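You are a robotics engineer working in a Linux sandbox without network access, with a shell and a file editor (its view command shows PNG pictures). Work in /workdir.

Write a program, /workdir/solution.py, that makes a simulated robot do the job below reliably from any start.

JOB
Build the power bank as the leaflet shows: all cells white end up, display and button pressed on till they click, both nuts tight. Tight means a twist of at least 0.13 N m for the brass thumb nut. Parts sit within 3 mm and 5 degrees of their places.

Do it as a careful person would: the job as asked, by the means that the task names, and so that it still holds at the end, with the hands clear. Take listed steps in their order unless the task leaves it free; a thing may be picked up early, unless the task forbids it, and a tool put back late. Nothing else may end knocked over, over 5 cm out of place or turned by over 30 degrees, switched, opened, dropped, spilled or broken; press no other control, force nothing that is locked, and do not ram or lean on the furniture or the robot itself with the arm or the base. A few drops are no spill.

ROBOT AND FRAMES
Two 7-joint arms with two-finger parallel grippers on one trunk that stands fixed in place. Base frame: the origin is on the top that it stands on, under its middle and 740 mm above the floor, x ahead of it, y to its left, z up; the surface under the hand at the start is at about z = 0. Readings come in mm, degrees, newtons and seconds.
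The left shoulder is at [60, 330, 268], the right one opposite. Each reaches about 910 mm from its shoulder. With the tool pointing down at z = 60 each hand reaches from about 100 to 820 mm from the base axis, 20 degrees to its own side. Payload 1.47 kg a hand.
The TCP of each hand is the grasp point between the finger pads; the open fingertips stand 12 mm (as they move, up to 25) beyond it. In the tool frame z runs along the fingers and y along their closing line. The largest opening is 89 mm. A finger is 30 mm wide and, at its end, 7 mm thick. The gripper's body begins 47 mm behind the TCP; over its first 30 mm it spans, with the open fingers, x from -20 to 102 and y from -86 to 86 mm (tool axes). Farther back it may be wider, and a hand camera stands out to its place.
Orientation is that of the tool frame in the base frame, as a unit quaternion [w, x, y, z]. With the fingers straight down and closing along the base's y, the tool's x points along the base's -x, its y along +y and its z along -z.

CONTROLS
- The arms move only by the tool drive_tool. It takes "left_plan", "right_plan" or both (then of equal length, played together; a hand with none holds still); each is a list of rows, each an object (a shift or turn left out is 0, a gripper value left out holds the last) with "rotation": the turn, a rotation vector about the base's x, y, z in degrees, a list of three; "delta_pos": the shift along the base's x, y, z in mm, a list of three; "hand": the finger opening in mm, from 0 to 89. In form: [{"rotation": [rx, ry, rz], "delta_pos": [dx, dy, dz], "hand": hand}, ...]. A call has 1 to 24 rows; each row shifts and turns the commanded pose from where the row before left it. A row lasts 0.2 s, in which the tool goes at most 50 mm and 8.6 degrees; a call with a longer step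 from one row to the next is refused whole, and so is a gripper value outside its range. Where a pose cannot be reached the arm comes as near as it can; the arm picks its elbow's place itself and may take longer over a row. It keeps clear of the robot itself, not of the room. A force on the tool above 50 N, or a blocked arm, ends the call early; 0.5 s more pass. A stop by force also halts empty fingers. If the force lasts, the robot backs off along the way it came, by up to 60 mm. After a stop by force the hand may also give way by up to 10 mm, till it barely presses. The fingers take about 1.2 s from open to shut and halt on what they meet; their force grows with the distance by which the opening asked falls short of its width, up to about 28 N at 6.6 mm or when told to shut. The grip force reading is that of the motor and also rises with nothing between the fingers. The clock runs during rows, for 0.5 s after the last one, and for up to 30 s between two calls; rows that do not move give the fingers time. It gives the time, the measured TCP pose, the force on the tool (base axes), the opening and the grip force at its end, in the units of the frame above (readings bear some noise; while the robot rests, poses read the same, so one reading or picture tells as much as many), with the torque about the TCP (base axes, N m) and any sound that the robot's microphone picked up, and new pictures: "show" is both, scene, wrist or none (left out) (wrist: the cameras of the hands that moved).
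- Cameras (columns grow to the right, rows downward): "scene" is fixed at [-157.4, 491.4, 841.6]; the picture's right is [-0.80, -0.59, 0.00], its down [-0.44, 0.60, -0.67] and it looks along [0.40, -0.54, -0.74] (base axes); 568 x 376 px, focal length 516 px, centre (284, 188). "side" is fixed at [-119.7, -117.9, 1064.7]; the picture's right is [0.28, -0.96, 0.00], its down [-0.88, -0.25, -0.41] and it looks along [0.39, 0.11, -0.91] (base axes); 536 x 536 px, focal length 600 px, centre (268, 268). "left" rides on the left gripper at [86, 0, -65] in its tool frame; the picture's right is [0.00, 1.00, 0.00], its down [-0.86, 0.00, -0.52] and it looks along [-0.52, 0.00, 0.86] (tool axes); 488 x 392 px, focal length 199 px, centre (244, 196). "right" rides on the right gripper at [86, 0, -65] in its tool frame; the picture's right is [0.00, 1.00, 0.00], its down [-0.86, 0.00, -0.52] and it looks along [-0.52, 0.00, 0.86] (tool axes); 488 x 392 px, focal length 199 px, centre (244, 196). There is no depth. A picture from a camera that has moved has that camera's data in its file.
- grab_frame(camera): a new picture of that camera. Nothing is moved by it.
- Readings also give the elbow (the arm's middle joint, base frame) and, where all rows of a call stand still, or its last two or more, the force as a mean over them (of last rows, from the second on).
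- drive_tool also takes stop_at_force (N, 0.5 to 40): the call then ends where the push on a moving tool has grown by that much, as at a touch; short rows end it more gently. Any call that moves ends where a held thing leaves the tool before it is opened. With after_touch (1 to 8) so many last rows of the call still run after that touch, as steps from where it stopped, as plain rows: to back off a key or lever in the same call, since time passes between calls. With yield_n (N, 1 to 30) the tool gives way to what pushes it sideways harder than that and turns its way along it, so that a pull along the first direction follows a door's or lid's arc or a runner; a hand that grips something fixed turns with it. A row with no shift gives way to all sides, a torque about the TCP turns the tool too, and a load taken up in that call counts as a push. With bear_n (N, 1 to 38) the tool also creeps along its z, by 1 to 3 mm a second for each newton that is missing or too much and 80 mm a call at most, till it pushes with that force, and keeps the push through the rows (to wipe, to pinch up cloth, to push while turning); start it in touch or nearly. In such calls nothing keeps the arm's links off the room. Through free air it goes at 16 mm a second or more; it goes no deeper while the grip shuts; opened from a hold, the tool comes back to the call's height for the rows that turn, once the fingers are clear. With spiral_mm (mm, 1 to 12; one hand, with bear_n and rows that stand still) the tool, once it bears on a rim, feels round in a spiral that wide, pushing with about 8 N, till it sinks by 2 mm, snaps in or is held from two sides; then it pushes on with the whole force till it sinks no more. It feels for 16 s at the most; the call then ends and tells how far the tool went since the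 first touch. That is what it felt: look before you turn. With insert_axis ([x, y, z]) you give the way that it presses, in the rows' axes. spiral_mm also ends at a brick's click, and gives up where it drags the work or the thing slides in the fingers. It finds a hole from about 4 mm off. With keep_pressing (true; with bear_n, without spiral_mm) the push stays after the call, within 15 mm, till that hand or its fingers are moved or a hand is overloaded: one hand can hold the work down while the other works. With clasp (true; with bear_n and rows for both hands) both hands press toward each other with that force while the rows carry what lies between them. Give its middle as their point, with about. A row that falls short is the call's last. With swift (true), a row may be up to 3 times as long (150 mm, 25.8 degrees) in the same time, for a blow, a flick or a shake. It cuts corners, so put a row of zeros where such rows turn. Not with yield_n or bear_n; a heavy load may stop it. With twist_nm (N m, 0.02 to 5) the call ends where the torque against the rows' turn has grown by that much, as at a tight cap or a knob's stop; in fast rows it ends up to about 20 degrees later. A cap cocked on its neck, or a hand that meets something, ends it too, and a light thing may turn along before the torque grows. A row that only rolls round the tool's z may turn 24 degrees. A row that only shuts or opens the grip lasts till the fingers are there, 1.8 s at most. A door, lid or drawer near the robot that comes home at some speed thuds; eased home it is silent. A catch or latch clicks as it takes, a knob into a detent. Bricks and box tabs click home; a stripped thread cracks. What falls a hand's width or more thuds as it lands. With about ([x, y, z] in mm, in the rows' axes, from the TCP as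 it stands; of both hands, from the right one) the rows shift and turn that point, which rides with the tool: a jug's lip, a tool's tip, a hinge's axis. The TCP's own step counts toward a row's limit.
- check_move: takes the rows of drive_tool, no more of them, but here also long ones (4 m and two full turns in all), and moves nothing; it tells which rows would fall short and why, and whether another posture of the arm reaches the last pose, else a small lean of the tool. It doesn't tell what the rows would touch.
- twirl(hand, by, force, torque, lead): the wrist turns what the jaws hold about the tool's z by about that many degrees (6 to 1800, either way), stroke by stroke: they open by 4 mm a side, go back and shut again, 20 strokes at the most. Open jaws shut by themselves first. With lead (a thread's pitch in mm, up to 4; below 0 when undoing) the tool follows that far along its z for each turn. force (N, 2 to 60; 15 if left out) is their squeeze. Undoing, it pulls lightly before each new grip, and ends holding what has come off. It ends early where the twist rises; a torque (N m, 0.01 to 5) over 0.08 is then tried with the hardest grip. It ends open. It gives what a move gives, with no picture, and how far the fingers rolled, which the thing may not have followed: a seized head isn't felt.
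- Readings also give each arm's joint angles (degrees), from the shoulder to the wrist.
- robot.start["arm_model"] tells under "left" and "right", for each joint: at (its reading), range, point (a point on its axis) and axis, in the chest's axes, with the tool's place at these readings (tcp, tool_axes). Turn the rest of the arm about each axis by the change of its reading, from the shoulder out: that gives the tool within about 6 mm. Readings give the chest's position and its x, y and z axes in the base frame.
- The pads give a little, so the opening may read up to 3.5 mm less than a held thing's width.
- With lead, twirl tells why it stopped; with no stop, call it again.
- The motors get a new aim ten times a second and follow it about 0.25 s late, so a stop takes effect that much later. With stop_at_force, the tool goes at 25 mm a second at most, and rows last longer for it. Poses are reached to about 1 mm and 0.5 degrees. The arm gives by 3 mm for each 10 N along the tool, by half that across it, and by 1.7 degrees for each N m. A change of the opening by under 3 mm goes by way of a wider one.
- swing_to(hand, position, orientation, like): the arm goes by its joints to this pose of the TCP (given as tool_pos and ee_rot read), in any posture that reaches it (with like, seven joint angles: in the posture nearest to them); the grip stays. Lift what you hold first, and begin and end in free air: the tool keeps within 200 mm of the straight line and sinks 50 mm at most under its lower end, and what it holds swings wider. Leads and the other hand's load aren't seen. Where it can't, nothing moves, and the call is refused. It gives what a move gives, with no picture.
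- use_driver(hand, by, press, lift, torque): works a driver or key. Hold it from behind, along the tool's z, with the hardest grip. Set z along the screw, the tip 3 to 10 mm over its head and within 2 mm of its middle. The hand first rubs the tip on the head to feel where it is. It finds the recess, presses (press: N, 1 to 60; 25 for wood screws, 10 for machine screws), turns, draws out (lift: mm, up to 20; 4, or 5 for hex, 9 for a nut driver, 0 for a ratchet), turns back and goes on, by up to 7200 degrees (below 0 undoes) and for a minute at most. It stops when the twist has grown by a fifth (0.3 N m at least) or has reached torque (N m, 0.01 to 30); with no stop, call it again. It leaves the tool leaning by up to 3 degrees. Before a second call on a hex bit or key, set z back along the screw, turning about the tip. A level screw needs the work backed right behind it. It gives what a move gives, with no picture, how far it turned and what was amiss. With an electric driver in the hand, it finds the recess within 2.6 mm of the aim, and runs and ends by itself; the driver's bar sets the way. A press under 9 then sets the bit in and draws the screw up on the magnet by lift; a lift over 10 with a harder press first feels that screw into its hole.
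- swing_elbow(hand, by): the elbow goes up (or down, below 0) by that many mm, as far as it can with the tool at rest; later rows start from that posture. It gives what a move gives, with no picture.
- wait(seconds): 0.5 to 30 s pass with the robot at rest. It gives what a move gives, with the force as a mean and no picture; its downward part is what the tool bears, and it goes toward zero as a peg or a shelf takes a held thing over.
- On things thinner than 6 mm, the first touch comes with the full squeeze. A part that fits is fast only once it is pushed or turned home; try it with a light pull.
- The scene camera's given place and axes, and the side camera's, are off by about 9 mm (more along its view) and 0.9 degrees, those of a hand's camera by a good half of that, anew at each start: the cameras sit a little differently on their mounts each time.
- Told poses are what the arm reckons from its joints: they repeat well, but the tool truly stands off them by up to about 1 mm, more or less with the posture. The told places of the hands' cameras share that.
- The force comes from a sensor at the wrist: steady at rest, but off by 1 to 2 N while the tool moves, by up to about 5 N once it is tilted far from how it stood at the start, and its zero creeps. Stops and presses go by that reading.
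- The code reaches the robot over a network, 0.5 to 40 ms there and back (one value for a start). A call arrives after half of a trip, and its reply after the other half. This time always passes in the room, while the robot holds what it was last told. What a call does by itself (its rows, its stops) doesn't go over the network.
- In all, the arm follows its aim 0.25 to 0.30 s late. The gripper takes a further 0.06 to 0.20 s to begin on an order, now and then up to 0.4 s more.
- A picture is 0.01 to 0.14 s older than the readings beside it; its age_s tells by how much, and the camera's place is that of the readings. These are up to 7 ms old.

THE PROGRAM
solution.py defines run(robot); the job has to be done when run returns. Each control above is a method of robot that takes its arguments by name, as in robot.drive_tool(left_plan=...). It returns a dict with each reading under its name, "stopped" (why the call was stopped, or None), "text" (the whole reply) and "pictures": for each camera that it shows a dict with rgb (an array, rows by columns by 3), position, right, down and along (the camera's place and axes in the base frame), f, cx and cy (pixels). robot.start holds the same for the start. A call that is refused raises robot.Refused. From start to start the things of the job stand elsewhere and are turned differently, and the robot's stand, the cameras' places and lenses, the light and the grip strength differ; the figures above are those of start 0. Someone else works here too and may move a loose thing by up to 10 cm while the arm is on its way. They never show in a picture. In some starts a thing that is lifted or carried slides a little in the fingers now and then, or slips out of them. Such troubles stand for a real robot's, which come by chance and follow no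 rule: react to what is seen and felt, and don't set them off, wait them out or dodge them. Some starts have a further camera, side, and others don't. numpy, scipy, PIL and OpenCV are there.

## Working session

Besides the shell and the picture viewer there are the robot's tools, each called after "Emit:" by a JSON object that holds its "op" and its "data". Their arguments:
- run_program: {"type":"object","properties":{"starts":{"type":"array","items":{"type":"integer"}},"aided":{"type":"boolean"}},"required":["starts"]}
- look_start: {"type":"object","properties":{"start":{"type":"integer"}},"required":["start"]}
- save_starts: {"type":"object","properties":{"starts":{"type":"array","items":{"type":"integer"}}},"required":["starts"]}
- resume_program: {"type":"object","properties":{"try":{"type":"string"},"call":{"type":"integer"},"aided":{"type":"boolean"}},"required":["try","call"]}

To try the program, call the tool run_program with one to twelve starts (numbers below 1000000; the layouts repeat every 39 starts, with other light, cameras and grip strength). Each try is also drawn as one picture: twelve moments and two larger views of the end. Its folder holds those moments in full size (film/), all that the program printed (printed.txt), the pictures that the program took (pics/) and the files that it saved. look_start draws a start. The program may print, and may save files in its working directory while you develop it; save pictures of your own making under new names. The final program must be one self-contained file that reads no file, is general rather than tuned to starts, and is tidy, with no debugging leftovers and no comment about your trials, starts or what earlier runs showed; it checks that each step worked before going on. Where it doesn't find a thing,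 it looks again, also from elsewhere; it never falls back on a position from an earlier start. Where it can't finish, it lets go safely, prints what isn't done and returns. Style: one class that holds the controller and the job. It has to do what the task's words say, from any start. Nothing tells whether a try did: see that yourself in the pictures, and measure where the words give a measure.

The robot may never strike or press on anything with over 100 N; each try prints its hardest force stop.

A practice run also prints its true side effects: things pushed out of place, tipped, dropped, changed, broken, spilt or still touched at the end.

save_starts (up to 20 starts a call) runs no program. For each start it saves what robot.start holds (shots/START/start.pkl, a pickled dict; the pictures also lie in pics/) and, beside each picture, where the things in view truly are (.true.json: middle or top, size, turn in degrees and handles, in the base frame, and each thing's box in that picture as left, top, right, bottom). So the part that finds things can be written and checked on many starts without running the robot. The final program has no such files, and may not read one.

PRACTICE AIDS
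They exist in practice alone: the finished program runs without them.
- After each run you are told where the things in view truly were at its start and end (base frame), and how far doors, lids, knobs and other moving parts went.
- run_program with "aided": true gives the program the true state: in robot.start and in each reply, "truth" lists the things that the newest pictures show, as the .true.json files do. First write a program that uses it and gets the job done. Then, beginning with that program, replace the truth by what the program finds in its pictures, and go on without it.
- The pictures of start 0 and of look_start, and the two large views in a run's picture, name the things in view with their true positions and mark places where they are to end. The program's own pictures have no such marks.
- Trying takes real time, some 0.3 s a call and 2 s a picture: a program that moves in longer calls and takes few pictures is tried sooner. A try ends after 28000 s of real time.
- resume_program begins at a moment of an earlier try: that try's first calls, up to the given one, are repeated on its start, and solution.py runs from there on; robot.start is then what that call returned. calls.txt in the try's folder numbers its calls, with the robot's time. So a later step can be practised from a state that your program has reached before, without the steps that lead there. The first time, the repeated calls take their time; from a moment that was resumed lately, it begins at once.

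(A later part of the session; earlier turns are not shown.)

```bash
cd /workdir && cat src/30_edges.py src/35_parts.py
```

```text
# ----------------------------------------------------------------------------------------------
# Fitting a model's edges to pictures
# ----------------------------------------------------------------------------------------------

EDGE = np.dtype([("point", float, 3), ("span", float, 3), ("face", float, 3), ("wall", float, 3),
                 ("flat", bool), ("shade", float)])
EDGE_STEP = 2.5


def edges_of(solid, style="outline", shade=0):
    """Short pieces of a solid's edges: of its "outline", of a "cutout", or of its top as a flat "mark".

    shade is 1 where the inside is lighter than the outside, -1 where it is darker, else 0."""
    (length, width, height), radius = solid.half, solid.radius
    facets = 1 if radius == 0 else 3 if radius < min(length, width) else 6
    angles = np.radians(np.linspace(0, 90, facets + 1) + 90 * np.arange(4)[:, None])
    middles = np.array([(1, 1), (-1, 1), (-1, -1), (1, -1)]) * (length - radius, width - radius)
    corners = (middles[:, None] + radius * np.stack([np.cos(angles), np.sin(angles)], -1)).reshape(-1, 2)
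    corners = np.c_[corners, np.zeros(len(corners))]
    corners = corners[np.linalg.norm(np.roll(corners, -1, 0) - corners, axis=1) > 1e-6]
    sides, up = np.roll(corners, -1, 0) - corners, np.array([0, 0, 1.0])
    walls = np.cross(sides, up) / np.linalg.norm(sides, axis=1)[:, None] * (-1 if style == "cutout" else 1)
    lines = []
    for corner, side, wall, last_wall in zip(corners, sides, walls, np.roll(walls, 1, 0)):
        lines.append((corner + height * up, side, up, wall))
        if style != "mark":
            lines.append((corner - height * up, side, -up, wall))
        if style == "outline":
            lines.append((corner - height * up, 2 * height * up, last_wall, wall))
    pieces = []
    for start, span, face, wall in lines:
        count = int(np.ceil(np.linalg.norm(span) / EDGE_STEP))
        pieces += [(start + span * (k + 0.5) / count, span / count, face, wall, style == "mark", shade)
                   for k in range(count)]
    return placed_edges(solid.pose, np.array(pieces, EDGE))


def sleeve_edges(solid):
    """The outline of an upright cylinder's wall alone, as a light patch."""
    edges = edges_of(solid, shade=1)
    rims = edges["flat"] = edges["face"][:, 2] != 0
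    edges["face"][rims], edges["wall"][rims] = edges["wall"][rims], edges["face"][rims]
    return edges


def placed_edges(pose, edges):
    edges = edges.copy()
    edges["point"] = apply(pose, edges["point"])
    for name in ("span", "face", "wall"):
        edges[name] = edges[name] @ pose[:3, :3].T
    return edges


def view_of(picture, pose, blinds=()):
    """A picture with its camera's pose, and the solids close to the camera that hide things from it."""
    image = cv2.GaussianBlur((picture["rgb"].astype(np.float32) / 255) ** 2.2, (0, 0), 0.6)
    return SimpleNamespace(image=image, pose=pose, focus=picture["f"], blinds=list(blinds),
                           centre=np.array([picture["cx"], picture["cy"]]) - 0.5)


def project(view, points):
    """The pixels of points, and whether they lie within the picture."""
    seen = (points - view.pose[:3, 3]) @ view.pose[:3, :3]
    pixels = view.centre + view.focus * seen[..., :2] / np.maximum(seen[..., 2:], 1)
    inside = (pixels > 2).all(-1) & (pixels < np.array(view.image.shape[1::-1]) - 3).all(-1)
    return pixels, inside & (seen[..., 2] > 20)


def hidden(eye, points, solids):
    """Which points the solids, taken as boxes, hide from the eye."""
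    result = np.zeros(points.shape[:-1], bool)
    for solid in solids:
        start = (eye - solid.pose[:3, 3]) @ solid.pose[:3, :3]
        way = (points - eye) @ solid.pose[:3, :3] + 1e-9
        half = solid.half - np.array([0.2, 0.2, 0]) * solid.radius
        first, second = (-half - start) / way, (half - start) / way
        enter, leave = np.minimum(first, second).max(-1), np.maximum(first, second).min(-1)
        result |= (enter < leave) & (leave > 0) & (enter < 0.99)
    return result


def sample(image, pixels):
    return cv2.remap(image, pixels.astype(np.float32), None, cv2.INTER_CUBIC, borderMode=cv2.BORDER_REPLICATE)


def look_across(edges, pose, view, reach, blinds=()):
    """Looks across each visible edge piece, reach pixels to either side, at every half pixel.

    Gives how far each piece moves in the picture per mm and degree of the part, its weight, and the
    strength of the picture's edges along that line."""
    local = inverse(pose) @ view.pose
    rays = local[:3, 3] - edges["point"]
    facing, walled = (edges["face"] * rays).sum(1) > 0, (edges["wall"] * rays).sum(1) > 0
    points = apply(pose, edges["point"])
    pixels, inside = project(view, points)
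    keep = inside & np.where(edges["flat"], facing, facing != walled)
    keep[keep] = ~hidden(view.pose[:3, 3], points[keep], view.blinds + list(blinds))
    edges, rays, pixels = edges[keep], rays[keep], pixels[keep]
    if not len(edges):
        return np.zeros((0, 6)), np.zeros(0), np.zeros((0, 4 * reach + 1))
    planes = np.cross(rays, edges["span"])
    planes *= np.sign((planes * (edges["wall"] + edges["face"] * ~edges["flat"][:, None])).sum(1))[:, None]
    normals, depths = planes @ local[:3, :2], -rays @ local[:3, 2]
    sizes = np.linalg.norm(normals, axis=1) + 1e-9
    normals /= sizes[:, None]
    gains = planes * (view.focus / depths / sizes)[:, None]
    motion = np.c_[gains, np.radians(np.cross(edges["point"], gains))]
    weights = np.minimum(1, view.focus * sizes / depths ** 2 / 2)
    line = pixels[:, None] + normals[:, None] * np.arange(-reach - 0.5, reach + 1, 0.5)[:, None]
    aside = 0.6 * weights[:, None, None] * normals[:, None, ::-1] * (1, -1)
    colours = (sample(view.image, line + aside) + sample(view.image, line - aside)) / 2
    change = colours[:, :-2] - colours[:, 2:]
    strength = np.linalg.norm(change, axis=2) * (change.sum(2) * edges["shade"][:, None] >= 0)
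    brightness = cv2.dilate(np.linalg.norm(colours, axis=2), np.ones((1, 13)))[:, 1:-1]
    return motion, weights, strength / (brightness + 0.015)


def nearest_edges(strength, tolerance):
    """For each line the offset of its best edge near the middle, and how far that can be trusted."""
    before, here, after = strength[:, :-2], strength[:, 1:-1], strength[:, 2:]
    peaks = (here >= before) & (here > after)
    offsets = (np.arange(here.shape[1]) - here.shape[1] // 2
               + (before - after) / np.minimum(2 * (before + after - 2 * here), -1e-6)) / 2
    trust = peaks * here ** 2 / (here ** 2 + 0.07 ** 2) / (1 + (offsets / tolerance) ** 2) ** 2
    best = np.arange(len(trust)), trust.argmax(1)
    return np.where(peaks[best], offsets[best], 0), trust[best]


def nudged(pose, offset):
    return pose @ shift(*offset[:3]) @ turn(*offset[3:])


def fit(edges, pose, views, spread, blinds=()):
    """Fits the edges to the views; spread tells how far the pose may be off (mm and degrees, own axes).

    Gives the pose, the share of the edges that the pictures bear out, and how much of them is in view."""
    def measured(offset, reach):
        found = [look_across(edges, nudged(pose, offset), view, reach, blinds) for view in views]
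        return [np.concatenate(part) for part in zip(*found)]

    spread, reach = np.array(spread, float), 20
    motion, weights, strength = measured(np.zeros(6), reach)
    if weights.sum() < 4:
        return pose, 0.0, 0.0
    some = np.linspace(0, len(weights) - 1, min(len(weights), 300)).astype(int)
    merit = (strength ** 2 / (strength ** 2 + 0.1 ** 2) * weights[:, None])[some]
    random, parents = np.random.default_rng(0), np.zeros((1, 6))
    for scale, blur in ((1.0, 2.0), (0.4, 1.5), (0.2, 1.0), (0.1, 0.5)):
        trials = np.repeat(parents, 800 // len(parents), 0) + random.normal(size=(800, 6)) * spread * scale
        trials = np.r_[parents, trials]
        columns = np.clip(np.rint(2 * (trials @ motion[some].T + reach)), 0, 4 * reach).astype(int)
        scores = cv2.GaussianBlur(merit, (9, 1), blur)[np.arange(len(some)), columns].sum(1) / weights[some].sum()
        parents = trials[np.argsort(0.004 * ((trials / spread) ** 2).sum(1) - scores)[:16]]
    offset = parents[0]
    for tolerance in (1.5, 1.2, 1.0, 0.8, 0.8):
        motion, weights, strength = measured(offset, 3)
        misses, trust = nearest_edges(strength, tolerance)
        weighted = motion.T * weights * trust
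        offset = offset + np.linalg.solve(weighted @ motion + np.diag(spread ** -2),
                                          weighted @ misses - offset / spread ** 2)
    return nudged(pose, offset), (weights * trust).sum() / max(weights.sum(), 4), weights.sum()


# ----------------------------------------------------------------------------------------------
# The parts. Each one's origin is the middle of its underside, with x along its length.
# ----------------------------------------------------------------------------------------------

RODS = (-47.5, 47.5)
ROD_TOP = 108.0
BORES = grid((-31.5, -10.5, 10.5, 31.5), (-10.5, 10.5))
# Degrees by which a grip may slant about the closing line, and their costs.
SLANTS = {0: 0, 20: 1.5, 35: 2.5, -25: 3, -35: 3.5, 42: 5, -42: 5, 50: 5.5, 58: 6}
NO_SLANT = {0: 0}
ALONG = (0, 14, -14, 27, -27, 38, -38)
UNSEEN, OTHER, BLUE, NAVY, PURPLE, RED, ORANGE, BRASS, GREEN, BROWN, WHITE, DARK = range(12)
SOLID_COLOURS = [OTHER, NAVY, PURPLE, RED, ORANGE, BRASS, GREEN, WHITE, DARK]


def mark(length, width, z, radius=0.0, x=0.0, y=0.0, shade=0):
    return edges_of(prism(length, width, z, z, radius, x, y), "mark", shade)


def spot(diameter, z, x=0.0, y=0.0, shade=-1):
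    return mark(diameter, diameter, z, diameter / 2, x, y, shade)


def kind_of(name, colour, count, body, features, extras=(), shade=0, turns=2, leans=False):
    """turns is the number of ways round that look alike (0 if round); leans: it may lie aslant on a stand.

    upright is how far it has to be lifted straight up before it may go sideways. A kind that is a part which
    has fallen over names that part, and has the part's pose in its own frame as stance."""
    length, width, height = 2 * body.half[0], 2 * body.half[1], body.pose[2, 3] + body.half[2]
    kind = SimpleNamespace(name=name, colour=colour, count=count, length=length, width=width, height=height,
                           radius=body.radius, solids=[body, *extras], turns=turns, leans=leans,
                           grips=[], upright=3, drop=0, stance=np.eye(4),
                           edges=np.concatenate([edges_of(body, shade=shade), *features]))
    kind.part = kind
    return kind


def walls(top):
    return ([prism(114, 2.7, 0, top, y=y) for y in (-24.65, 24.65)]
            + [prism(2.7, 52, 0, top, x=x) for x in (-55.65, 55.65)])


def strips_and_holes(z):
    return [mark(76, 8, z + 0.25, y=y) for y in (-10.5, 10.5)] + [spot(4.9, z, x) for x in RODS]


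BASE = kind_of("base", DARK, 1, prism(114, 52, 0, 12, 4),
               [mark(108.5, 46.5, 12, 2, shade=-1)] + [edges_of(cylinder(3.9, 14, ROD_TOP, x)) for x in RODS],
               [cylinder(4, 0, ROD_TOP, x) for x in RODS], shade=-1)
PLATE = kind_of("contact plate", GREEN, 1, prism(107, 45, 0, 5.1, 2.5), strips_and_holes(5.1), leans=True)
HOLDER = kind_of("cell holder", DARK, 1, prism(107, 45, 0, 24, 2.5),
                 [spot(19, 24, x, y) for x, y in BORES] + [spot(4.8, 24, x) for x in RODS], shade=-1)
CELL = kind_of("cell", PURPLE, 8, cylinder(18.1, 0.7, 64.2), [spot(13.7, 65, shade=1)], turns=0)
CAP = kind_of("cell cap", ORANGE, 1, prism(107, 45, 0, 14, 2.5), strips_and_holes(14))
SPACER = kind_of("spacer", WHITE, 2, cylinder(12, 0, 10), [spot(12, 10, shade=1), spot(5, 10)], turns=0)
BOARD = kind_of("control board", NAVY, 1, prism(106, 43, 0, 2, 3),
                [spot(5, 2, x, shade=0) for x in RODS] + [mark(14, 6.5, 14, 0, -28, y, 1) for y in (-9, 9)]
                + [mark(14, 5, 8.4, x=6, shade=1), mark(20, 16, 4.8, x=6), mark(7, 7, 4.3, x=30, shade=1),
                   mark(9, 9, 5.2, 0, 27, 14)],
                [prism(14, 24.5, 2, 14, x=-28), prism(4, 9, 2, 14, x=-14), prism(20, 16, 2, 4.8, x=6),
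                 prism(14, 5, 2, 8.4, x=6), prism(7, 7, 2, 9, x=30), prism(9, 9, 2, 5.2, 0, 27, 14)],
                turns=1, leans=True)
BUTTON = kind_of("button", RED, 1, cylinder(11.2, 0, 11.2), [spot(11, 11.2, shade=0)], turns=0)
DISPLAY = kind_of("display", WHITE, 1, prism(26.3, 20.2, 0, 9.7, 0.5),
                  [mark(26.4, 20.4, 9.7, shade=1), mark(22.5, 16.5, 9.7, shade=-1)])
CASE = kind_of("case", WHITE, 1, prism(114, 52, 0, 80, 4),
               [mark(114, 52, 80, 4, shade=1), mark(108.5, 46.4, 80, 2, shade=-1)])
LID = kind_of("lid", DARK, 1, prism(114, 52, 0, 8, 4),
              [spot(4.8, 8, x) for x in RODS] + [mark(15, 7.6, 8, 2, -28, y) for y in (-9, 9)]
              + [mark(28, 22, 8, 2, 6), spot(13.9, 8, 30, shade=0), mark(5, 10.6, 8, 2.4, -14, shade=-1)],
              turns=1, leans=True)
NUT = kind_of("thumb nut", BRASS, 2, cylinder(18, 0, 9.9), [spot(18, 9.8, shade=0), spot(5, 9.5)], turns=0)
FALLEN_CELL = kind_of("fallen cell", PURPLE, 0, prism(64, 18, 0, 13), [])
RACK = kind_of("rack", BROWN, 1, prism(190, 90, 0, 16, 2), [mark(190, 90, 16, 2)])
TRAY = kind_of("tray", BRASS, 1, prism(110, 90, 0, 20, 10), [])
PARTS = (BASE, PLATE, HOLDER, CELL, CAP, SPACER, BOARD, BUTTON, DISPLAY, CASE, LID, NUT)


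def load_balls(kind, in_hand):
    """Balls that cover a held thing, in the tool frame."""
    balls = []
    for solid in placed(in_hand, kind.solids):
        inner = np.maximum(solid.half - 4, 0)
        balls += list(apply(solid.pose, grid(*(np.linspace(-h, h, 1 + int(np.ceil(h / 14))) for h in inner))))
    return np.c_[balls, np.full(len(balls), 5.5)]


def hand_shape(opening, load=None):
    """The gripper with what it holds, as balls in the tool frame."""
    balls = gripper_balls(opening)
    if load:
        balls = np.concatenate([balls, load_balls(load.kind, load.in_hand)])
    return SimpleNamespace(centres=balls[:, :3], radii=balls[:, 3], bulk=balls[balls[:, 3] > 5], hull=gripper_hull(opening))


def held_by(kind, width, tips, offsets=(0,), yaws=(0,), slants=SLANTS, extra=4, stands_up=False):
    """Adds a way to hold a part: the width between the fingers, their tips' height, their places and turns on it.

    The first way is the one to fit it with. Further ones, at an extra cost, and slanting grips serve to fetch it from
    a tight place. A slanting hand holds a low part with the lower corner of its fingers, a tall one with the upper
    corner. With stands_up, the hand turns over on its way and so sets a fallen part on its feet."""
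    carries, stance = (kind.part, kind.stance) if stands_up else (kind, np.eye(4))
    first, corner = not kind.grips, -6 if tips > 30 else 10
    kind.grips += [SimpleNamespace(width=width, tips=tips, fits=first and not slant, carries=carries, stance=stance,
                                   hanging=carries.height if stands_up else tips,
                                   cost=slants[slant] + abs(x - offsets[0]) / 9 + extra * (not first),
                                   pose=shift(x, 0, tips + abs(slant) / 20) @ turn(z=yaw) @ DOWN @ turn(y=slant)
                                   @ shift(corner * np.sign(slant), 0, -tip_reach(width)))
                   for slant in slants for x in offsets for yaw in yaws]
    kind.grips.sort(key=lambda grip: grip.cost)


def goes_to(kind, seats, entry, guide, drop=0):
    """The part's seats on the base, the height at which it begins to fit tightly, and the part it fits there.

    drop is how far above its seat the part may be let go if the fingers cannot follow it all the way."""
    vars(kind).update(seats=[shift(*seat) for seat in seats], entry=entry, guide=guide, drop=drop)


BASE.solids[:1] = [prism(114, 52, 0, 3, 4)] + walls(12)
CASE.solids[:1] = walls(80)
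CELL.upright = 20
ON_ITS_SIDE = shift(-32.5, 0, 9.05) @ turn(y=90)
vars(FALLEN_CELL).update(part=CELL, stance=ON_ITS_SIDE, solids=placed(ON_ITS_SIDE, CELL.solids),
                         edges=placed_edges(ON_ITS_SIDE, sleeve_edges(cylinder(17.2, 1, 64))))
held_by(BASE, 52, 4, (-16, 16, 0))
held_by(BASE, 4, 72, RODS[:1], (90, -90))
held_by(PLATE, 45, 0.5, ALONG, slants=NO_SLANT)
held_by(HOLDER, 45, 9, ALONG)
held_by(CELL, 18.2, 52)
held_by(FALLEN_CELL, 18.2, 3, (10, 20, -5), slants={45: 0, 52: 1}, stands_up=True)
held_by(FALLEN_CELL, 18.2, 3, (0, 22, -22), (0, 180), extra=12)
held_by(CAP, 45, 2, ALONG)
held_by(SPACER, 12, 2)
held_by(BOARD, 24.5, 4, (-28,), (0, 180), NO_SLANT)
held_by(BOARD, 23, 7.5, (-23.5,), (90, -90))
held_by(BUTTON, 11.2, 4)
held_by(DISPLAY, 20.2, 2.5, (0, 5, -5))
held_by(CASE, 52, 55, ALONG)
held_by(LID, 52, 1, ALONG, (0, 180), NO_SLANT)
held_by(NUT, 18, 3.5)
goes_to(PLATE, [(0, 0, 3)], ROD_TOP, BASE, drop=17)
goes_to(HOLDER, [(0, 0, 8)], ROD_TOP, BASE)
goes_to(CELL, [(x, y, 8) for x, y in BORES], 32, HOLDER, drop=16)
goes_to(CAP, [(0, 0, 61)], ROD_TOP, BASE)
goes_to(SPACER, [(x, 0, 75) for x in RODS], ROD_TOP, BASE)
goes_to(BOARD, [(0, 0, 85)], ROD_TOP, BASE)
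goes_to(BUTTON, [(30, 0, 89.3)], 95, BOARD)
goes_to(DISPLAY, [(6, 0, 89.6)], 95, BOARD)
goes_to(CASE, [(0, 0, 12)], 88, CAP)
goes_to(LID, [(0, 0, 92)], ROD_TOP, CASE)
goes_to(NUT, [(x, 0, 100) for x in RODS], ROD_TOP, LID)
BOARD.seats.append(BOARD.seats[0] @ turn(z=180))


def ways_round(kind):
    """The turns about its own upright axis that leave a part looking the same."""
    return [turn(z=yaw) for yaw in np.arange(0, 360, 360 / (kind.turns or 24))]


def as_if_flat(thing):
    """In a leaning thing's own frame, the level pose at the height of its lowest corner."""
    corners = apply(thing.pose, grid((-0.5, 0.5), (-0.5, 0.5), [0]) * (thing.kind.length, thing.kind.width, 0))
    return inverse(thing.pose) @ level(thing.pose, max(0.0, corners[:, 2].min()))


def top_of(kind):
    return max(solid.pose[2, 3] + solid.half[2] for solid in kind.solids)


def lifted(tool, height, upright=np.inf):
    """The tool raised by a height: straight up at first, and beyond upright mm back along its own axis."""
    slanting = max(0, height - upright)
    return shift(*(tool[:3, 2] * slanting / tool[2, 2])) @ shift(z=height - slanting) @ tool


def above(tool, hanging=0.0, upright=np.inf):
    """The pose over the given one at which the fingers, and what hangs from them, pass over everything."""
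    return lifted(tool, max(0, CLEAR_HEIGHT + 26 + max(hanging, 0) - tool[2, 3]), upright)
```

```bash
cd /workdir && cat src/40_finding.py
```

```text
# ----------------------------------------------------------------------------------------------
# Finding things by their colours
# ----------------------------------------------------------------------------------------------

MAP_STEP = 2.0
# Colour, range of hue (degrees round grey in log red/green and log blue/green), least saturation.
HUES = ((BROWN, -80, -35, 0.3), (NAVY, 100, 130, 0.35), (PURPLE, 42, 88, 0.55), (RED, -22, 15, 0.9),
        (ORANGE, -61, -28, 1.1), (BRASS, -105, -61, 1.0), (GREEN, -170, -122, 0.55))


def colours_of(view):
    """Names the colour of each pixel. The blue table serves as the reference for cast and brightness."""
    logs = np.log(cv2.GaussianBlur(view.image, (0, 0), 0.5) + 0.002)
    chroma, brightness = logs[..., [0, 2]] - logs[..., [1]], logs.mean(2)
    blue, some = np.array([-0.75, 0.57]), chroma[::4, ::4].reshape(-1, 2)
    for tolerance in (0.5, 0.25, 0.2):
        near = np.linalg.norm(some - blue, axis=1) < tolerance
        blue = np.median(some[near], 0) if near.sum() > 100 else blue
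    table = np.linalg.norm(chroma - blue, axis=2) < 0.27
    share = cv2.blur(table.astype(np.float32), (41, 41))
    usual = np.median(brightness[table]) if table.any() else brightness.mean()
    brightness -= (cv2.blur(brightness * table, (41, 41)) + 0.02 * usual) / (share + 0.02)
    tint = chroma - blue - (0.73, -0.6)
    hue, saturation = np.degrees(np.arctan2(tint[..., 1], tint[..., 0])), np.linalg.norm(tint, axis=2)
    colours = np.full(hue.shape, OTHER, np.uint8)
    colours[(saturation < 0.38) & (brightness < 0.55)] = DARK
    colours[table] = BLUE
    for colour, low, high, least in HUES:
        colours[(hue > low) & (hue < high) & (saturation > least) & ~table] = colour
    colours[(saturation < 0.45) & (brightness > 0.65)] = WHITE
    rows, columns = np.mgrid[1:hue.shape[0]:3, 1:hue.shape[1]:3]
    rays = np.stack([columns - view.centre[0], rows - view.centre[1], np.full(rows.shape, view.focus)], -1)
    rays = rays @ view.pose[:3, :3].T
    ends = view.pose[:3, 3] + rays * (view.pose[2, 3] / np.maximum(-rays[..., 2:], 20))
    covered = cv2.dilate(hidden(view.pose[:3, 3], ends, view.blinds).astype(np.uint8), np.ones((2, 2)))
    colours[cv2.resize(covered, hue.shape[::-1], interpolation=cv2.INTER_NEAREST) > 0] = UNSEEN
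    return colours


def sharpness(camera, points):
    """How well a camera sees level patches at the points; 1 from straight above at 300 mm."""
    rays = camera[:3, 3] - points
    span = np.linalg.norm(rays, axis=-1)
    return (300 / span) ** 2 * np.maximum(rays[..., 2] / span, 0) ** 3


def map_points(area, z=0.0):
    """The points of a map of the area (least x, least y, greatest x, greatest y), by x and y."""
    x, y = np.meshgrid(np.arange(area[0], area[2], MAP_STEP), np.arange(area[1], area[3], MAP_STEP), indexing="ij")
    return np.stack([x, y, np.full(x.shape, z)], -1).astype(np.float32)


def colour_map(view, points):
    pixels, inside = project(view, points)
    return cv2.remap(view.colours, pixels.astype(np.float32), None, cv2.INTER_NEAREST) * inside


def colour_shares(views, points, *groups):
    """For each group of colours, how far the views agree that the points have one of them."""
    total, shares = 1e-4, [0.0] * len(groups)
    for view in views:
        colours = colour_map(view, points)
        weight = (colours != UNSEEN) * np.minimum(sharpness(view.pose, points), 2) ** 2
        total = total + weight
        shares = [share + weight * np.isin(colours, group) for share, group in zip(shares, groups)]
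    return [(share / total).astype(np.float32) for share in shares]


def colour_matches(kind, views, area, most):
    """Level poses at which the kind's top has its colour and stands out from what is round it."""
    points = map_points(area, kind.height + 5 * kind.leans)
    own, ground = colour_shares(views, points, WHITE if kind is CELL else kind.colour, [BLUE, BROWN, PURPLE])
    reach = int(np.hypot(kind.length, kind.width) / 2 / MAP_STEP) + 6
    patch = map_points((-reach * MAP_STEP,) * 2 + ((reach + 0.5) * MAP_STEP,) * 2)
    beyond = np.linalg.norm(patch, axis=2) - kind.length / 2
    around = (beyond > 2) & (beyond < 12)
    if kind is CELL:
        ground, around = 2 * colour_shares(views, points - (0, 0, 20), [PURPLE])[0], beyond < 3
    best, best_yaw = np.zeros(own.shape), np.zeros(own.shape)
    for yaw in np.arange(0, 180, 4 if kind.length > 50 else 10) if kind.turns else [0]:
        depth = depth_outside(placed(turn(z=yaw), [prism(kind.length, kind.width, -99, 99, kind.radius)])[0], patch)
        inner, outer = (depth < (-2 if kind is CELL else 0)) & (depth > -9), (depth > 1.5) & (depth < 8)
        if kind in (CASE, DISPLAY):
            inner, outer = (depth < 0) & (depth > -2.7), outer | (depth < -4) & (depth > -10)
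        score = cv2.filter2D(own, -1, inner / inner.sum() - 0.8 * outer / outer.sum(), borderType=cv2.BORDER_CONSTANT)
        best_yaw[score > best] = yaw
        best = np.maximum(best, score)
    best *= np.minimum(1, 2.5 * cv2.filter2D(ground, -1, around / around.sum()))
    matches = []
    while len(matches) < most and best.max() > 0.15:
        peak = np.unravel_index(best.argmax(), best.shape)
        matches.append((shift(*points[peak][:2]) @ turn(z=best_yaw[peak]), best[peak]))
        best[np.linalg.norm(points - points[peak], axis=2) < max(14, kind.width)] = 0
    return matches


def best_views(views, point, count):
    """The views that show the point best."""
    seeing = [view for view in views if colour_map(view, point[None, None])[0, 0] != UNSEEN]
    return sorted(seeing, key=lambda view: -sharpness(view.pose, point))[:count]


def share_seen(thing, view, blinds):
    """How much of a thing lies in the picture and is not hidden."""
    points = apply(thing.pose, thing.kind.edges["point"])
    return (project(view, points)[1] & ~hidden(view.pose[:3, 3], points, view.blinds + blinds)).mean()


def purple_only(view):
    """The view with a picture of how purple things are, which shading does not change."""
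    ratio = view.image[..., [0, 2]].min(2) / (view.image[..., 1] + 0.005)
    return SimpleNamespace(**{**vars(view), "image": np.clip(ratio - 0.5, 0, 1.2)[..., None].repeat(3, 2)})


def fit_lying(kind, pose, views, off=3.0, blinds=()):
    """Fits a thing that lies on the table, or on a stand, within about off mm of the pose."""
    if kind is FALLEN_CELL:
        spread = off, off, off * (len(views) > 1) + 0.01, 0.01, off * (len(views) > 1) + 0.01, off
        pose, support, amount = fit(kind.edges, pose, [purple_only(view) for view in views], spread, blinds)
        ground = [z for z in (0, RACK.height) if abs(pose[2, 3] - z) < 4 and tilt_of(pose) < 7]
        return level(pose, ground[0]) if ground else pose, support, amount
    if kind.leans:
        return fit(kind.edges, pose, views, (off, off, off, 2 * off, off, off), blinds)
    pose, support, amount = fit(kind.edges, pose, views, (off, off, 0.4, 0.01, 0.01, off if kind.turns else 0.01), blinds)
    return level(pose), support, amount


def find(kind, views, area, most=None):
    """The things of a kind that the views show in the area, the most certain first."""
    found = []
    for pose, match in colour_matches(kind, views, area, most or kind.count + (5 if kind.colour == DARK else 3)):
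        near = best_views(views, pose[:3, 3] + (0, 0, kind.height), 5 if kind is FALLEN_CELL else 3)
        if not near:
            continue
        starts = [pose @ turn(z=yaw) for yaw in ((0, 180) if kind.turns == 1 else (0,))]
        if kind.leans:
            starts = [p @ shift(z=z) @ turn(x=roll) for p in starts for z, roll in ((1, 0), (8, 0), (6, 12), (6, -12))]
        if kind is FALLEN_CELL:
            starts = [pose @ shift(z=z) @ turn(y=pitch) for z, pitch in ((0, 0), (16, 0), (9, 16), (9, -16))]
        pose = max((fit_lying(kind, start, near) for start in starts), key=lambda result: result[1])[0]
        pose, support, _ = fit_lying(kind, pose, near, 1.5)
        found.append(SimpleNamespace(kind=kind, pose=pose, support=support, match=match, failed=[]))
    return sorted(found, key=lambda thing: -thing.support * np.sqrt(thing.match))


def white_end(fallen, views, blinds):
    """How strongly the views tell that a fallen cell's white end lies toward its +x (above 0) or its -x."""
    evidence = 0.0
    for end in (1, -1):
        face = apply(fallen.pose, grid([end * CELL.height / 2], (-3, 0, 3), (7, 10, 13)))
        for view in views:
            ray = view.pose[:3, 3] - face[4]
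            facing = end * ray @ fallen.pose[:3, 0] / np.linalg.norm(ray)
            colours = colour_map(view, face[None])
            if facing > 0.35 and colours.all() and not hidden(view.pose[:3, 3], face, blinds).any():
                light = sample(view.image, project(view, face[None])[0])[..., 1].mean()
                table = np.median(view.image[view.colours == BLUE][:, 1])
                evidence += end * np.clip(np.log(light / table), -1, 1) * facing * (300 / np.linalg.norm(ray)) ** 2
    return evidence


def is_sure(thing):
    if thing.kind is FALLEN_CELL:
        return thing.support > 0.3 and thing.match > 0.68
    least = {LID.name: 0.49, CELL.name: 0.29, RACK.name: 0.22, TRAY.name: 0.2}.get(thing.kind.name, 0.37)
    return thing.support * np.sqrt(thing.match) > least


def overlap(thing, other):
    """Whether two things would have to stand in the same place; cells do stand in the rack."""
    if {thing.kind.part.name, other.kind.part.name} == {RACK.name, CELL.name}:
        return False
    small, large = sorted((thing, other), key=lambda entry: entry.kind.length)
    outline = placed(level(large.pose), [prism(large.kind.length, large.kind.width, -999, 999, large.kind.radius)])[0]
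    return depth_outside(outline, small.pose[:3, 3]) < small.kind.width / 2 - 4


def room_from(views):
    """The walls where the blue table is seen to end, and the leaflets that lean against the back one."""
    points = map_points((-100, -1100, 900, 500))
    blue, paper = colour_shares(views, points, [BLUE], [WHITE, DARK])
    table = points[cv2.erode((blue > 0.4).astype(np.uint8), np.ones((9, 9)), borderValue=0) > 0]
    right, back = table[:, 1].min() - 8, table[:, 0].max() + 8
    room = [prism(4000, 200, 0, 2000, y=right - 100), prism(200, 4000, 0, 2000, x=back + 100)]
    front = np.roll(paper, -2, 0) * np.roll(blue, 2, 0) * (points[..., 0] > 400) * (points[..., 0] < back - 100)
    line = map_points((-30, -212, 31, 213))
    yaws = np.arange(-7, 7.1, 0.5)
    bands = [np.abs(line[..., 0] + line[..., 1] * np.radians(yaw)) < 3 for yaw in yaws]
    scores = np.array([cv2.filter2D(front, -1, band / band.sum(), borderType=cv2.BORDER_CONSTANT) for band in bands])
    if scores.max() < 0.3:
        return room + leaflet(shift(back - 230, right), 3000)
    scores[..., np.argmax(scores.max((0, 1)) > 0.6 * scores.max()) + 120:] = 0
    yaw, row, column = np.unravel_index(scores.argmax(), scores.shape)
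    middle = shift(*points[row, column]) @ turn(z=yaws[yaw])
    end = shift(*middle[:2, 3]) @ shift(y=220)
    bare = MAP_STEP * np.argmin(np.r_[blue[row + 20, column + 118:] > 0.4, False])
    return (room + leaflet(middle @ shift(-3, -220), 440)
            + leaflet(end @ shift(40), 1000) + leaflet(end @ shift(-20, bare), 1000))


def leaflet(corner, width):
    return placed(corner @ turn(y=30.5), [prism(200, width, 0, 310, x=100, y=width / 2)])


# ----------------------------------------------------------------------------------------------
# Where the cameras sit on the hands
# ----------------------------------------------------------------------------------------------

def finger_edges():
    """The outline of the open fingers as their own camera sees it, in the tool frame."""
    lines = (((-14.4, 44.4, -23), (0, 0, 28), (0, -1, 0)), ((-11, 44.4, 10.2), (22, 0, 0), (0, -1, 0)),
             ((15.4, 46.9, 9.9), (0, 4, 0), (0, 0, 1)), ((16, 51.45, -3), (0, 0, 12), (0, 1, 0)))
    return np.array([((start + np.multiply(span, share)) * side, np.multiply(span, side) / 8, (1, 0, -1),
                      np.multiply(outward, side), True, -1)
                     for start, span, outward in lines for side in ((1, 1, 1), (1, -1, 1))
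                     for share in np.linspace(0, 1, 8)], EDGE)


FINGER_EDGES = finger_edges()


def mount_by_fingers(picture):
    """The camera's pose in the tool frame, from where the open fingers show in its picture."""
    view = view_of(picture, NOMINAL_MOUNT)
    starts = [NOMINAL_MOUNT @ shift(*offset) @ inverse(NOMINAL_MOUNT)
              for offset in grid((-7, 0, 7), (-7, 0, 7), (-18, -9, 0, 9, 18))]
    tool = max((fit(FINGER_EDGES, start, [view], (3, 3, 3, 0.1, 0.1, 0.1)) for start in starts),
               key=lambda result: result[1])[0]
    return inverse(fit(FINGER_EDGES, tool, [view], (1, 1, 1, 0.3, 0.3, 0.3))[0]) @ NOMINAL_MOUNT


def carried_over(pose):
    """Turns a small shift and turn in a pose's own axes into one in the axes that it is given in."""
    result = np.kron(np.eye(2), pose[:3, :3])
    result[:3, 3:] = np.radians(np.cross(np.eye(3), pose[:3, 3]) @ pose[:3, :3])
    return result


def adjust_mounts(mounts, views, things):
    """Refines both cameras' mounts together with the poses of things that stand level on the table."""
    spread = np.r_[np.tile((2, 2, 2, 0.3, 0.3, 0.3), 2), np.tile((3, 3, 0.05, 0.01, 0.01, 3), len(things))]
    for tolerance in (4, 3, 2, 1.5, 1, 1, 1):
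        normal, pull = np.diag(spread ** -2.0), np.zeros(len(spread))
        for view in views:
            view.pose = view.tool @ mounts[view.hand]
            bare = SimpleNamespace(**{**vars(view), "blinds": []})
            sights = [(k, thing.kind.edges, thing.pose, view) for k, thing in enumerate(things)]
            for k, edges, pose, seen_in in sights + [(None, FINGER_EDGES, view.tool, bare)]:
                motion, weights, strength = look_across(edges, pose, seen_in, 6)
                misses, trust = nearest_edges(strength, tolerance)
                rows, first = np.zeros((len(motion), len(spread))), 6 * HANDS.index(view.hand)
                rows[:, first:first + 6] = -motion @ carried_over(inverse(pose) @ view.pose)
                if k is not None:
                    rows[:, 12 + 6 * k:18 + 6 * k] = motion
                normal += rows.T * weights * trust @ rows
                pull += rows.T * weights * trust @ misses
        changes = np.linalg.solve(normal, pull).reshape(-1, 6)
        mounts.update({hand: nudged(mounts[hand], change) for hand, change in zip(HANDS, changes)})
        for thing, change in zip(things, changes[2:]):
            thing.pose = level(nudged(thing.pose, change), 0)
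    for view in views:
        view.pose = view.tool @ mounts[view.hand]
```

```bash
cd /workdir && cat src/50_motion.py
```

```text
# ----------------------------------------------------------------------------------------------
# The controller and the job
# ----------------------------------------------------------------------------------------------

CLEAR_HEIGHT = 125.0  # Above this the hand passes over everything that stands on the table.
NUT_TORQUE = 0.17
NUT_PITCH = 0.7
ATTEMPTS = 10
EASY_COST = 8.0
SEARCH_OFFSETS = ((0, 0), (0, 0), (2, 0), (-2, 0), (0, 1.5), (0, -1.5))
RISES = np.array([6, 14, 25, 40, 60, 85, 120])
ASIDE = ((-45, 45, 0), (-45, -45, 0), (-45, 0, 0), (0, 50, 0), (0, -50, 0))
PARKED = np.array([150, 14, 10, 8, 0, 40, 0.0])
VIA_RANGE = np.array([(-165, -40, -95, 40, -165, -80, -165), (165, 35, 95, 170, 165, 150, 165)])
CLUTTER = prism(4000, 4000, -100, CLEAR_HEIGHT - 10)
LOW_CLUTTER = prism(4000, 4000, -100, 50)


class PowerBankBuilder:
    """Steps that go wrong raise RuntimeError; the step is then taken up again from what is seen."""

    def __init__(self, robot):
        self.robot = robot
        self.readings = dict(robot.start)
        chest = np.array(robot.start["chest position"])
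        self.arms = {hand: arm_from(robot.start["arm_model"][hand], chest) for hand in HANDS}
        self.aims = {hand: self.tool(hand) for hand in HANDS}
        self.parked = {hand: arm_state(self.arms[hand], PARKED)[1][0] for hand in HANDS}
        self.loads = {hand: None for hand in HANDS}
        self.mounts = {hand: mount_by_fingers(robot.start["pictures"][hand]) for hand in HANDS}
        self.random = np.random.default_rng(0)
        self.room = []
        self.things = []
        self.overview = []
        self.built = []
        self.vacated = []
        self.heard = ""

    # ------------------------------------------------------------------ readings and plain moves

    def call(self, control, **arguments):
        reply = getattr(self.robot, control)(**arguments)
        self.readings.update({key: value for key, value in reply.items() if key.startswith(HANDS)})
        self.heard += str(reply.get("heard", ""))
        return reply

    def tool(self, hand):
        w, x, y, z = self.readings[hand + "_ee_rot"]
        pose = shift(*self.readings[hand + "_tool_pos"])
        pose[:3, :3] = Rotation.from_quat([x, y, z, w]).as_matrix()
        return pose

    def joints(self, hand):
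        return np.array(self.readings[hand + "_joint angles"], float)

    def width(self, hand):
        return self.readings[hand + "_gripper_width"]

    def force(self, hand):
        return np.array(self.readings[hand + "_ft_force"])

    def drive(self, hand, poses, opening=None, **options):
        """Takes the commanded pose through the given ones; returns why it stopped early, if it did."""
        for first in range(0, len(poses), 24):
            line, rows = [self.aims[hand]] + poses[first:first + 24], []
            for start, end in zip(line, line[1:]):
                delta, rotation = step_between(start, end)
                rows.append({"delta_pos": delta.tolist(), "rotation": rotation.tolist()})
            if opening is not None:
                rows[0]["hand"] = float(opening)
            stopped = self.call("drive_tool", **{hand + "_plan": rows}, **options)["stopped"]
            self.aims[hand] = line[-1]
            if stopped:
                self.aims[hand] = self.tool(hand)
                if "left the tool" in stopped and self.loads[hand]:
                    self.loads[hand].slipped = True
                if "row's line" in stopped:
                    dense = [p for a, b in zip(line, line[1:]) for p in [a] + poses_between(a, b, 0.1, 1)]
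                    self.aims[hand] = min(dense, key=lambda pose: distance(pose, self.tool(hand)))
                return stopped
        return None

    def move(self, hand, target, mm=45.0):
        """A straight move through free air."""
        for _ in range(2):
            stopped = self.drive(hand, poses_between(self.aims[hand], target, mm, 8))
            if stopped:
                raise RuntimeError(stopped)
            if distance(self.tool(hand), target) < 4:
                return
            self.aims[hand] = self.tool(hand)
        raise RuntimeError("the hand fell short of its aim")

    def settle(self, hand, target, point):
        """The arm stops up to a millimetre off. Comes down anew until a point of the tool is where it belongs."""
        aim = target
        for attempt in range(6):
            away = shift(*self.random.uniform((-1, -1, 5), (1, 1, 11))) @ aim
            stopped = self.drive(hand, poses_between(self.aims[hand], away, 15, 4) + [away, aim, aim, aim])
            if stopped:
                raise RuntimeError(stopped)
            miss = (apply(target, [point]) - apply(self.tool(hand), [point]))[0] * (1, 1, 0)
            trace("miss", miss[:2])
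            if np.linalg.norm(miss) < 0.3 + 0.06 * attempt:
                return
            aim = shift(*(0.3 * miss)) @ aim

    def feel(self, hand, delta, force, mm):
        """Shifts the hand in rows of so many mm until the push on it has grown by the force; tells if it did."""
        target = shift(*delta) @ self.aims[hand]
        stopped = self.drive(hand, poses_between(self.aims[hand], target, mm, 8), stop_at_force=force)
        if stopped and "as much as was asked" not in stopped:
            raise RuntimeError(stopped)
        return bool(stopped)

    def ease_down(self, hand, force):
        """Presses down for a second while the hand gives way sideways, so that chamfers centre what it holds."""
        stopped = self.drive(hand, [self.aims[hand]] * 5, bear_n=force, yield_n=1)
        self.aims[hand] = self.tool(hand)
        if stopped:
            raise RuntimeError(stopped)

    def can_move(self, hand, *targets):
        """Asks the robot whether it can take the hand through these poses on straight lines."""
        rows = []
        for start, end in zip((self.aims[hand],) + targets, targets):
            delta, rotation = step_between(start, end)
            rows += [{"delta_pos": (delta / 6).tolist(), "rotation": (rotation / 6).tolist()}] * 6
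        return "fall short" not in self.call("check_move", **{hand + "_plan": rows})["text"]

    def creep(self, hand, target):
        """A slow straight move among the things, which ends at any touch."""
        if self.drive(hand, poses_between(self.aims[hand], target, 5, 4), stop_at_force=4):
            raise RuntimeError("the hand met something on its way")

    def set_opening(self, hand, opening):
        self.drive(hand, [self.aims[hand]], opening)

    def swing(self, hand, posture, target=None):
        target = arm_state(self.arms[hand], posture)[0][0] if target is None else target
        x, y, z, w = Rotation.from_matrix(target[:3, :3]).as_quat().tolist()
        stopped = self.call("swing_to", hand=hand, position=target[:3, 3].tolist(), orientation=[w, x, y, z],
                            like=posture.tolist())["stopped"]
        self.aims[hand] = self.tool(hand) if stopped else target
        if stopped:
            raise RuntimeError(stopped)

    # ------------------------------------------------------------------ keeping clear

    def shape(self, hand):
        return hand_shape(self.width(hand), self.loads[hand])

    def foot(self, hand):
        return placed(shift(*self.arms[hand].foot), ARM_FOOT)

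    def posts(self):
        return CAMERA_POST + self.foot("left") + self.foot("right")

    def arm_gaps(self, hand, postures, shape):
        """For each posture, how much more than the least safe gap arm and hand have to the room and the robot."""
        other = HANDS[hand == "left"]
        tools, centres = arm_state(self.arms[hand], postures)

        def links(chosen):
            return centres[:, chosen], ARM_RADII[chosen]

        feet = np.concatenate([FOOT_HULL[:, :3] + arm.foot for arm in self.arms.values()]), np.tile(FOOT_HULL[:, 3], 2)
        hull = apply(tools, shape.hull[:, :3]), shape.hull[:, 3]
        bulk = apply(tools, shape.bulk[:, :3]), shape.bulk[:, 3]
        wrist = links(ARM_BALLS[:, 3] > 780)
        parked = self.parked[other][ARM_LINKS > 1], ARM_RADII[ARM_LINKS > 1]
        by_feet = gap_between(*hull, *feet)  # Known only roughly; close to its limit the robot has the last word.
        things = self.others(None) + [LOW_CLUTTER] if gap_to([CLUTTER], *links(ARM_LINKS < 7)).min() < 15 else []
        return np.minimum.reduce([
            gap_to(self.room, centres, ARM_RADII, 60.0) - 10,
            gap_to(things, *links(ARM_LINKS < 7), 60.0) - 10,
            gap_to(CAMERA_POST, centres, ARM_RADII),
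            gap_to(self.foot(other), centres, ARM_RADII, 60.0) - 22,
            gap_between(centres, ARM_RADII, self.parked[other], ARM_RADII) - 22,
            gap_between(*wrist, *feet) - 5,
            gap_between(*wrist, *links((ARM_LINKS == 2) | (ARM_LINKS == 3))) - 5,
            np.maximum(by_feet - 2, (by_feet + 11) / 4),
            gap_between(*hull, *links((ARM_LINKS == 2) | (ARM_LINKS == 3))) - 5,
            gap_between(*hull, *parked) - 5,
            gap_between(*bulk, *links((ARM_LINKS < 6) & (ARM_BALLS[:, 3] < 800))) - 12])

    def travel_gaps(self, hand, postures, shape):
        """For each posture the smallest gap of arm and hand on a way above the things on the table."""
        other = HANDS[hand == "left"]
        tools, centres = arm_state(self.arms[hand], postures)
        hand_centres = apply(tools, shape.centres)
        solids = self.room + self.posts() + [CLUTTER]
        gap = np.minimum.reduce([self.arm_gaps(hand, postures, shape), gap_to(solids, hand_centres, shape.radii),
                                 gap_to([CLUTTER], centres, ARM_RADII) + 12])
        other_tool, other_centres = arm_state(self.arms[other], self.joints(other))
        other_centres = np.concatenate([other_centres[0], apply(other_tool[0], [(0, 0, -40), (20, 0, -100)])])
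        other_radii = np.r_[ARM_RADII, 95, 100]
        coarse = (shape.radii > 5) | (np.arange(len(shape.radii)) % 4 == 0)
        return np.minimum(gap, gap_between(np.concatenate([centres, hand_centres[:, coarse]], 1),
                                           np.r_[ARM_RADII, shape.radii[coarse]], other_centres, other_radii))

    def route(self, hand, goal, direct):
        """Postures that lead to the goal by clear, straight joint moves, or None."""
        arm, start, shape = self.arms[hand], self.joints(hand), self.shape(hand)
        ends = np.array([start, goal])
        end_gaps = self.travel_gaps(hand, ends, shape)
        if end_gaps[1] < 0:
            return None

        def clear(a, b):
            line = joint_line(a, b)
            away = np.abs(line[:, None] - ends)[..., :6].max(-1)
            needed = np.minimum(12.0, (np.minimum(end_gaps, 12) - 2 + 0.25 * np.maximum(away - 6, 0)).min(1))
            places = arm_state(arm, line)[0][:, :3, 3]
            chord = np.linspace(places[0], places[-1], len(places))
            return (np.linalg.norm(places - chord, axis=1).max() < 170
                    and places[:, 2].min() > min(places[0, 2], places[-1, 2]) - 40
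                    and (self.travel_gaps(hand, line, shape) >= needed).all())

        if direct and clear(start, goal):
            return [goal]
        trees = [[[start]], [[goal]]]
        for attempt in range(400):
            sample = start + (goal - start) * self.random.uniform(size=7)
            sample += self.random.normal(size=7) * (12 + attempt / 6) * np.array([1, 1, 1, 1, 0.5, 1, 0])
            sample[[1, 3]] -= self.random.uniform(0, 20), self.random.uniform(0, 30)
            sample = np.clip(sample, *VIA_RANGE)
            if sample[5] < -10 and abs(sample[4]) < 90 or self.travel_gaps(hand, sample, shape)[0] < 12:
                continue
            joined = []
            for tree in trees:
                nearest = sorted(tree, key=lambda path: np.abs(path[-1] - sample).sum() + 100 * len(path))[:2]
                path = next((path for path in nearest if clear(path[-1], sample)), None)
                if path:
                    tree.append(path + [sample])
                    joined.append(path)
            if len(joined) == 2:
                way, short = joined[0] + [sample] + joined[1][::-1], [0]
                while short[-1] < len(way) - 1:
                    short.append(next(k for k in range(len(way) - 1 - (short == [0]), short[-1], -1)
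                                      if k == short[-1] + 1 or clear(way[short[-1]], way[k])))
                return [way[k] for k in short[1:]]
        return None

    def is_parked(self, hand):
        return np.abs(PARKED - self.joints(hand))[:6].max() < 20

    def park(self, hand):
        """Stands the arm upright, out of the other one's way."""
        if not self.is_parked(hand):
            self.follow_route(hand, np.r_[PARKED[:6], self.joints(hand)[6].clip(-150, 150)])

    def follow_route(self, hand, posture, target=None):
        """Swings along a route, and plans anew where the robot refuses a move or takes another posture than asked."""
        direct, last_moves = True, 0
        for _ in range(14):
            way = self.route(hand, posture, direct)
            if way is None or last_moves > 4:
                break
            try:
                for via in way[:-1]:
                    self.swing(hand, via)
                    if np.abs(self.joints(hand) - via).max() > 15:
                        break
                else:
                    last_moves += 1
                    return self.swing(hand, posture, target)
            except self.robot.Refused:
                direct = False
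        raise RuntimeError("no clear way for the %s arm" % hand)

    def travel(self, hand, posture, target, opening=None):
        """Brings the hand to a pose above the things on the table, in the given posture."""
        self.park(HANDS[hand == "left"])
        if opening is not None and abs(opening - self.width(hand)) > 1.5:
            self.set_opening(hand, opening)
        self.follow_route(hand, posture, target)

    def best_posture(self, hand, poses, shape, near=None):
        """The cost and the posture of the arm at the first pose from which it best follows them all."""
        arm = self.arms[hand]
        near = self.joints(hand) if near is None else near
        resting = near[3] < 20
        near = np.r_[30, 0, 0, 100, 0, 90, near[6]] if resting else near
        if any(np.linalg.norm(apply(pose, [(0, 0, -250)]) - arm.points[1]) > 740 for pose in poses):
            return np.inf, None
        postures = current = postures_for(arm, poses[0], near)
        if not len(postures):
            return np.inf, None
        gap, room = self.arm_gaps(hand, current, shape) - 5, joint_room(arm, current)
        for pose in [p for a, b in zip(poses, poses[1:]) for p in poses_between(a, b, 55, 15)]:
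            if gap.max() < 2:
                return np.inf, None
            current, reached = solve_joints(arm, pose, current, 3)
            gap = np.minimum(gap, np.where(reached, self.arm_gaps(hand, current, shape), -1))
            room = np.minimum(room, joint_room(arm, current))
        stretch = np.maximum(0, 55 - np.minimum(postures[:, 3], current[:, 3]))
        cost = (np.abs(postures - near).max(1) / 60 + np.abs(postures[:, [2, 4]]).sum(1) / 90
                + np.maximum(0, 25 - gap) / 5 + 2 * np.maximum(0, 5 - gap) + np.maximum(0, 20 - room) / 4 + stretch / 8
                + 4 * (np.abs(postures[:, 4]) > 75) + resting)
        cost[(gap < 2) | (room < 3)] = np.inf
        return cost.min(), postures[cost.argmin()]
```

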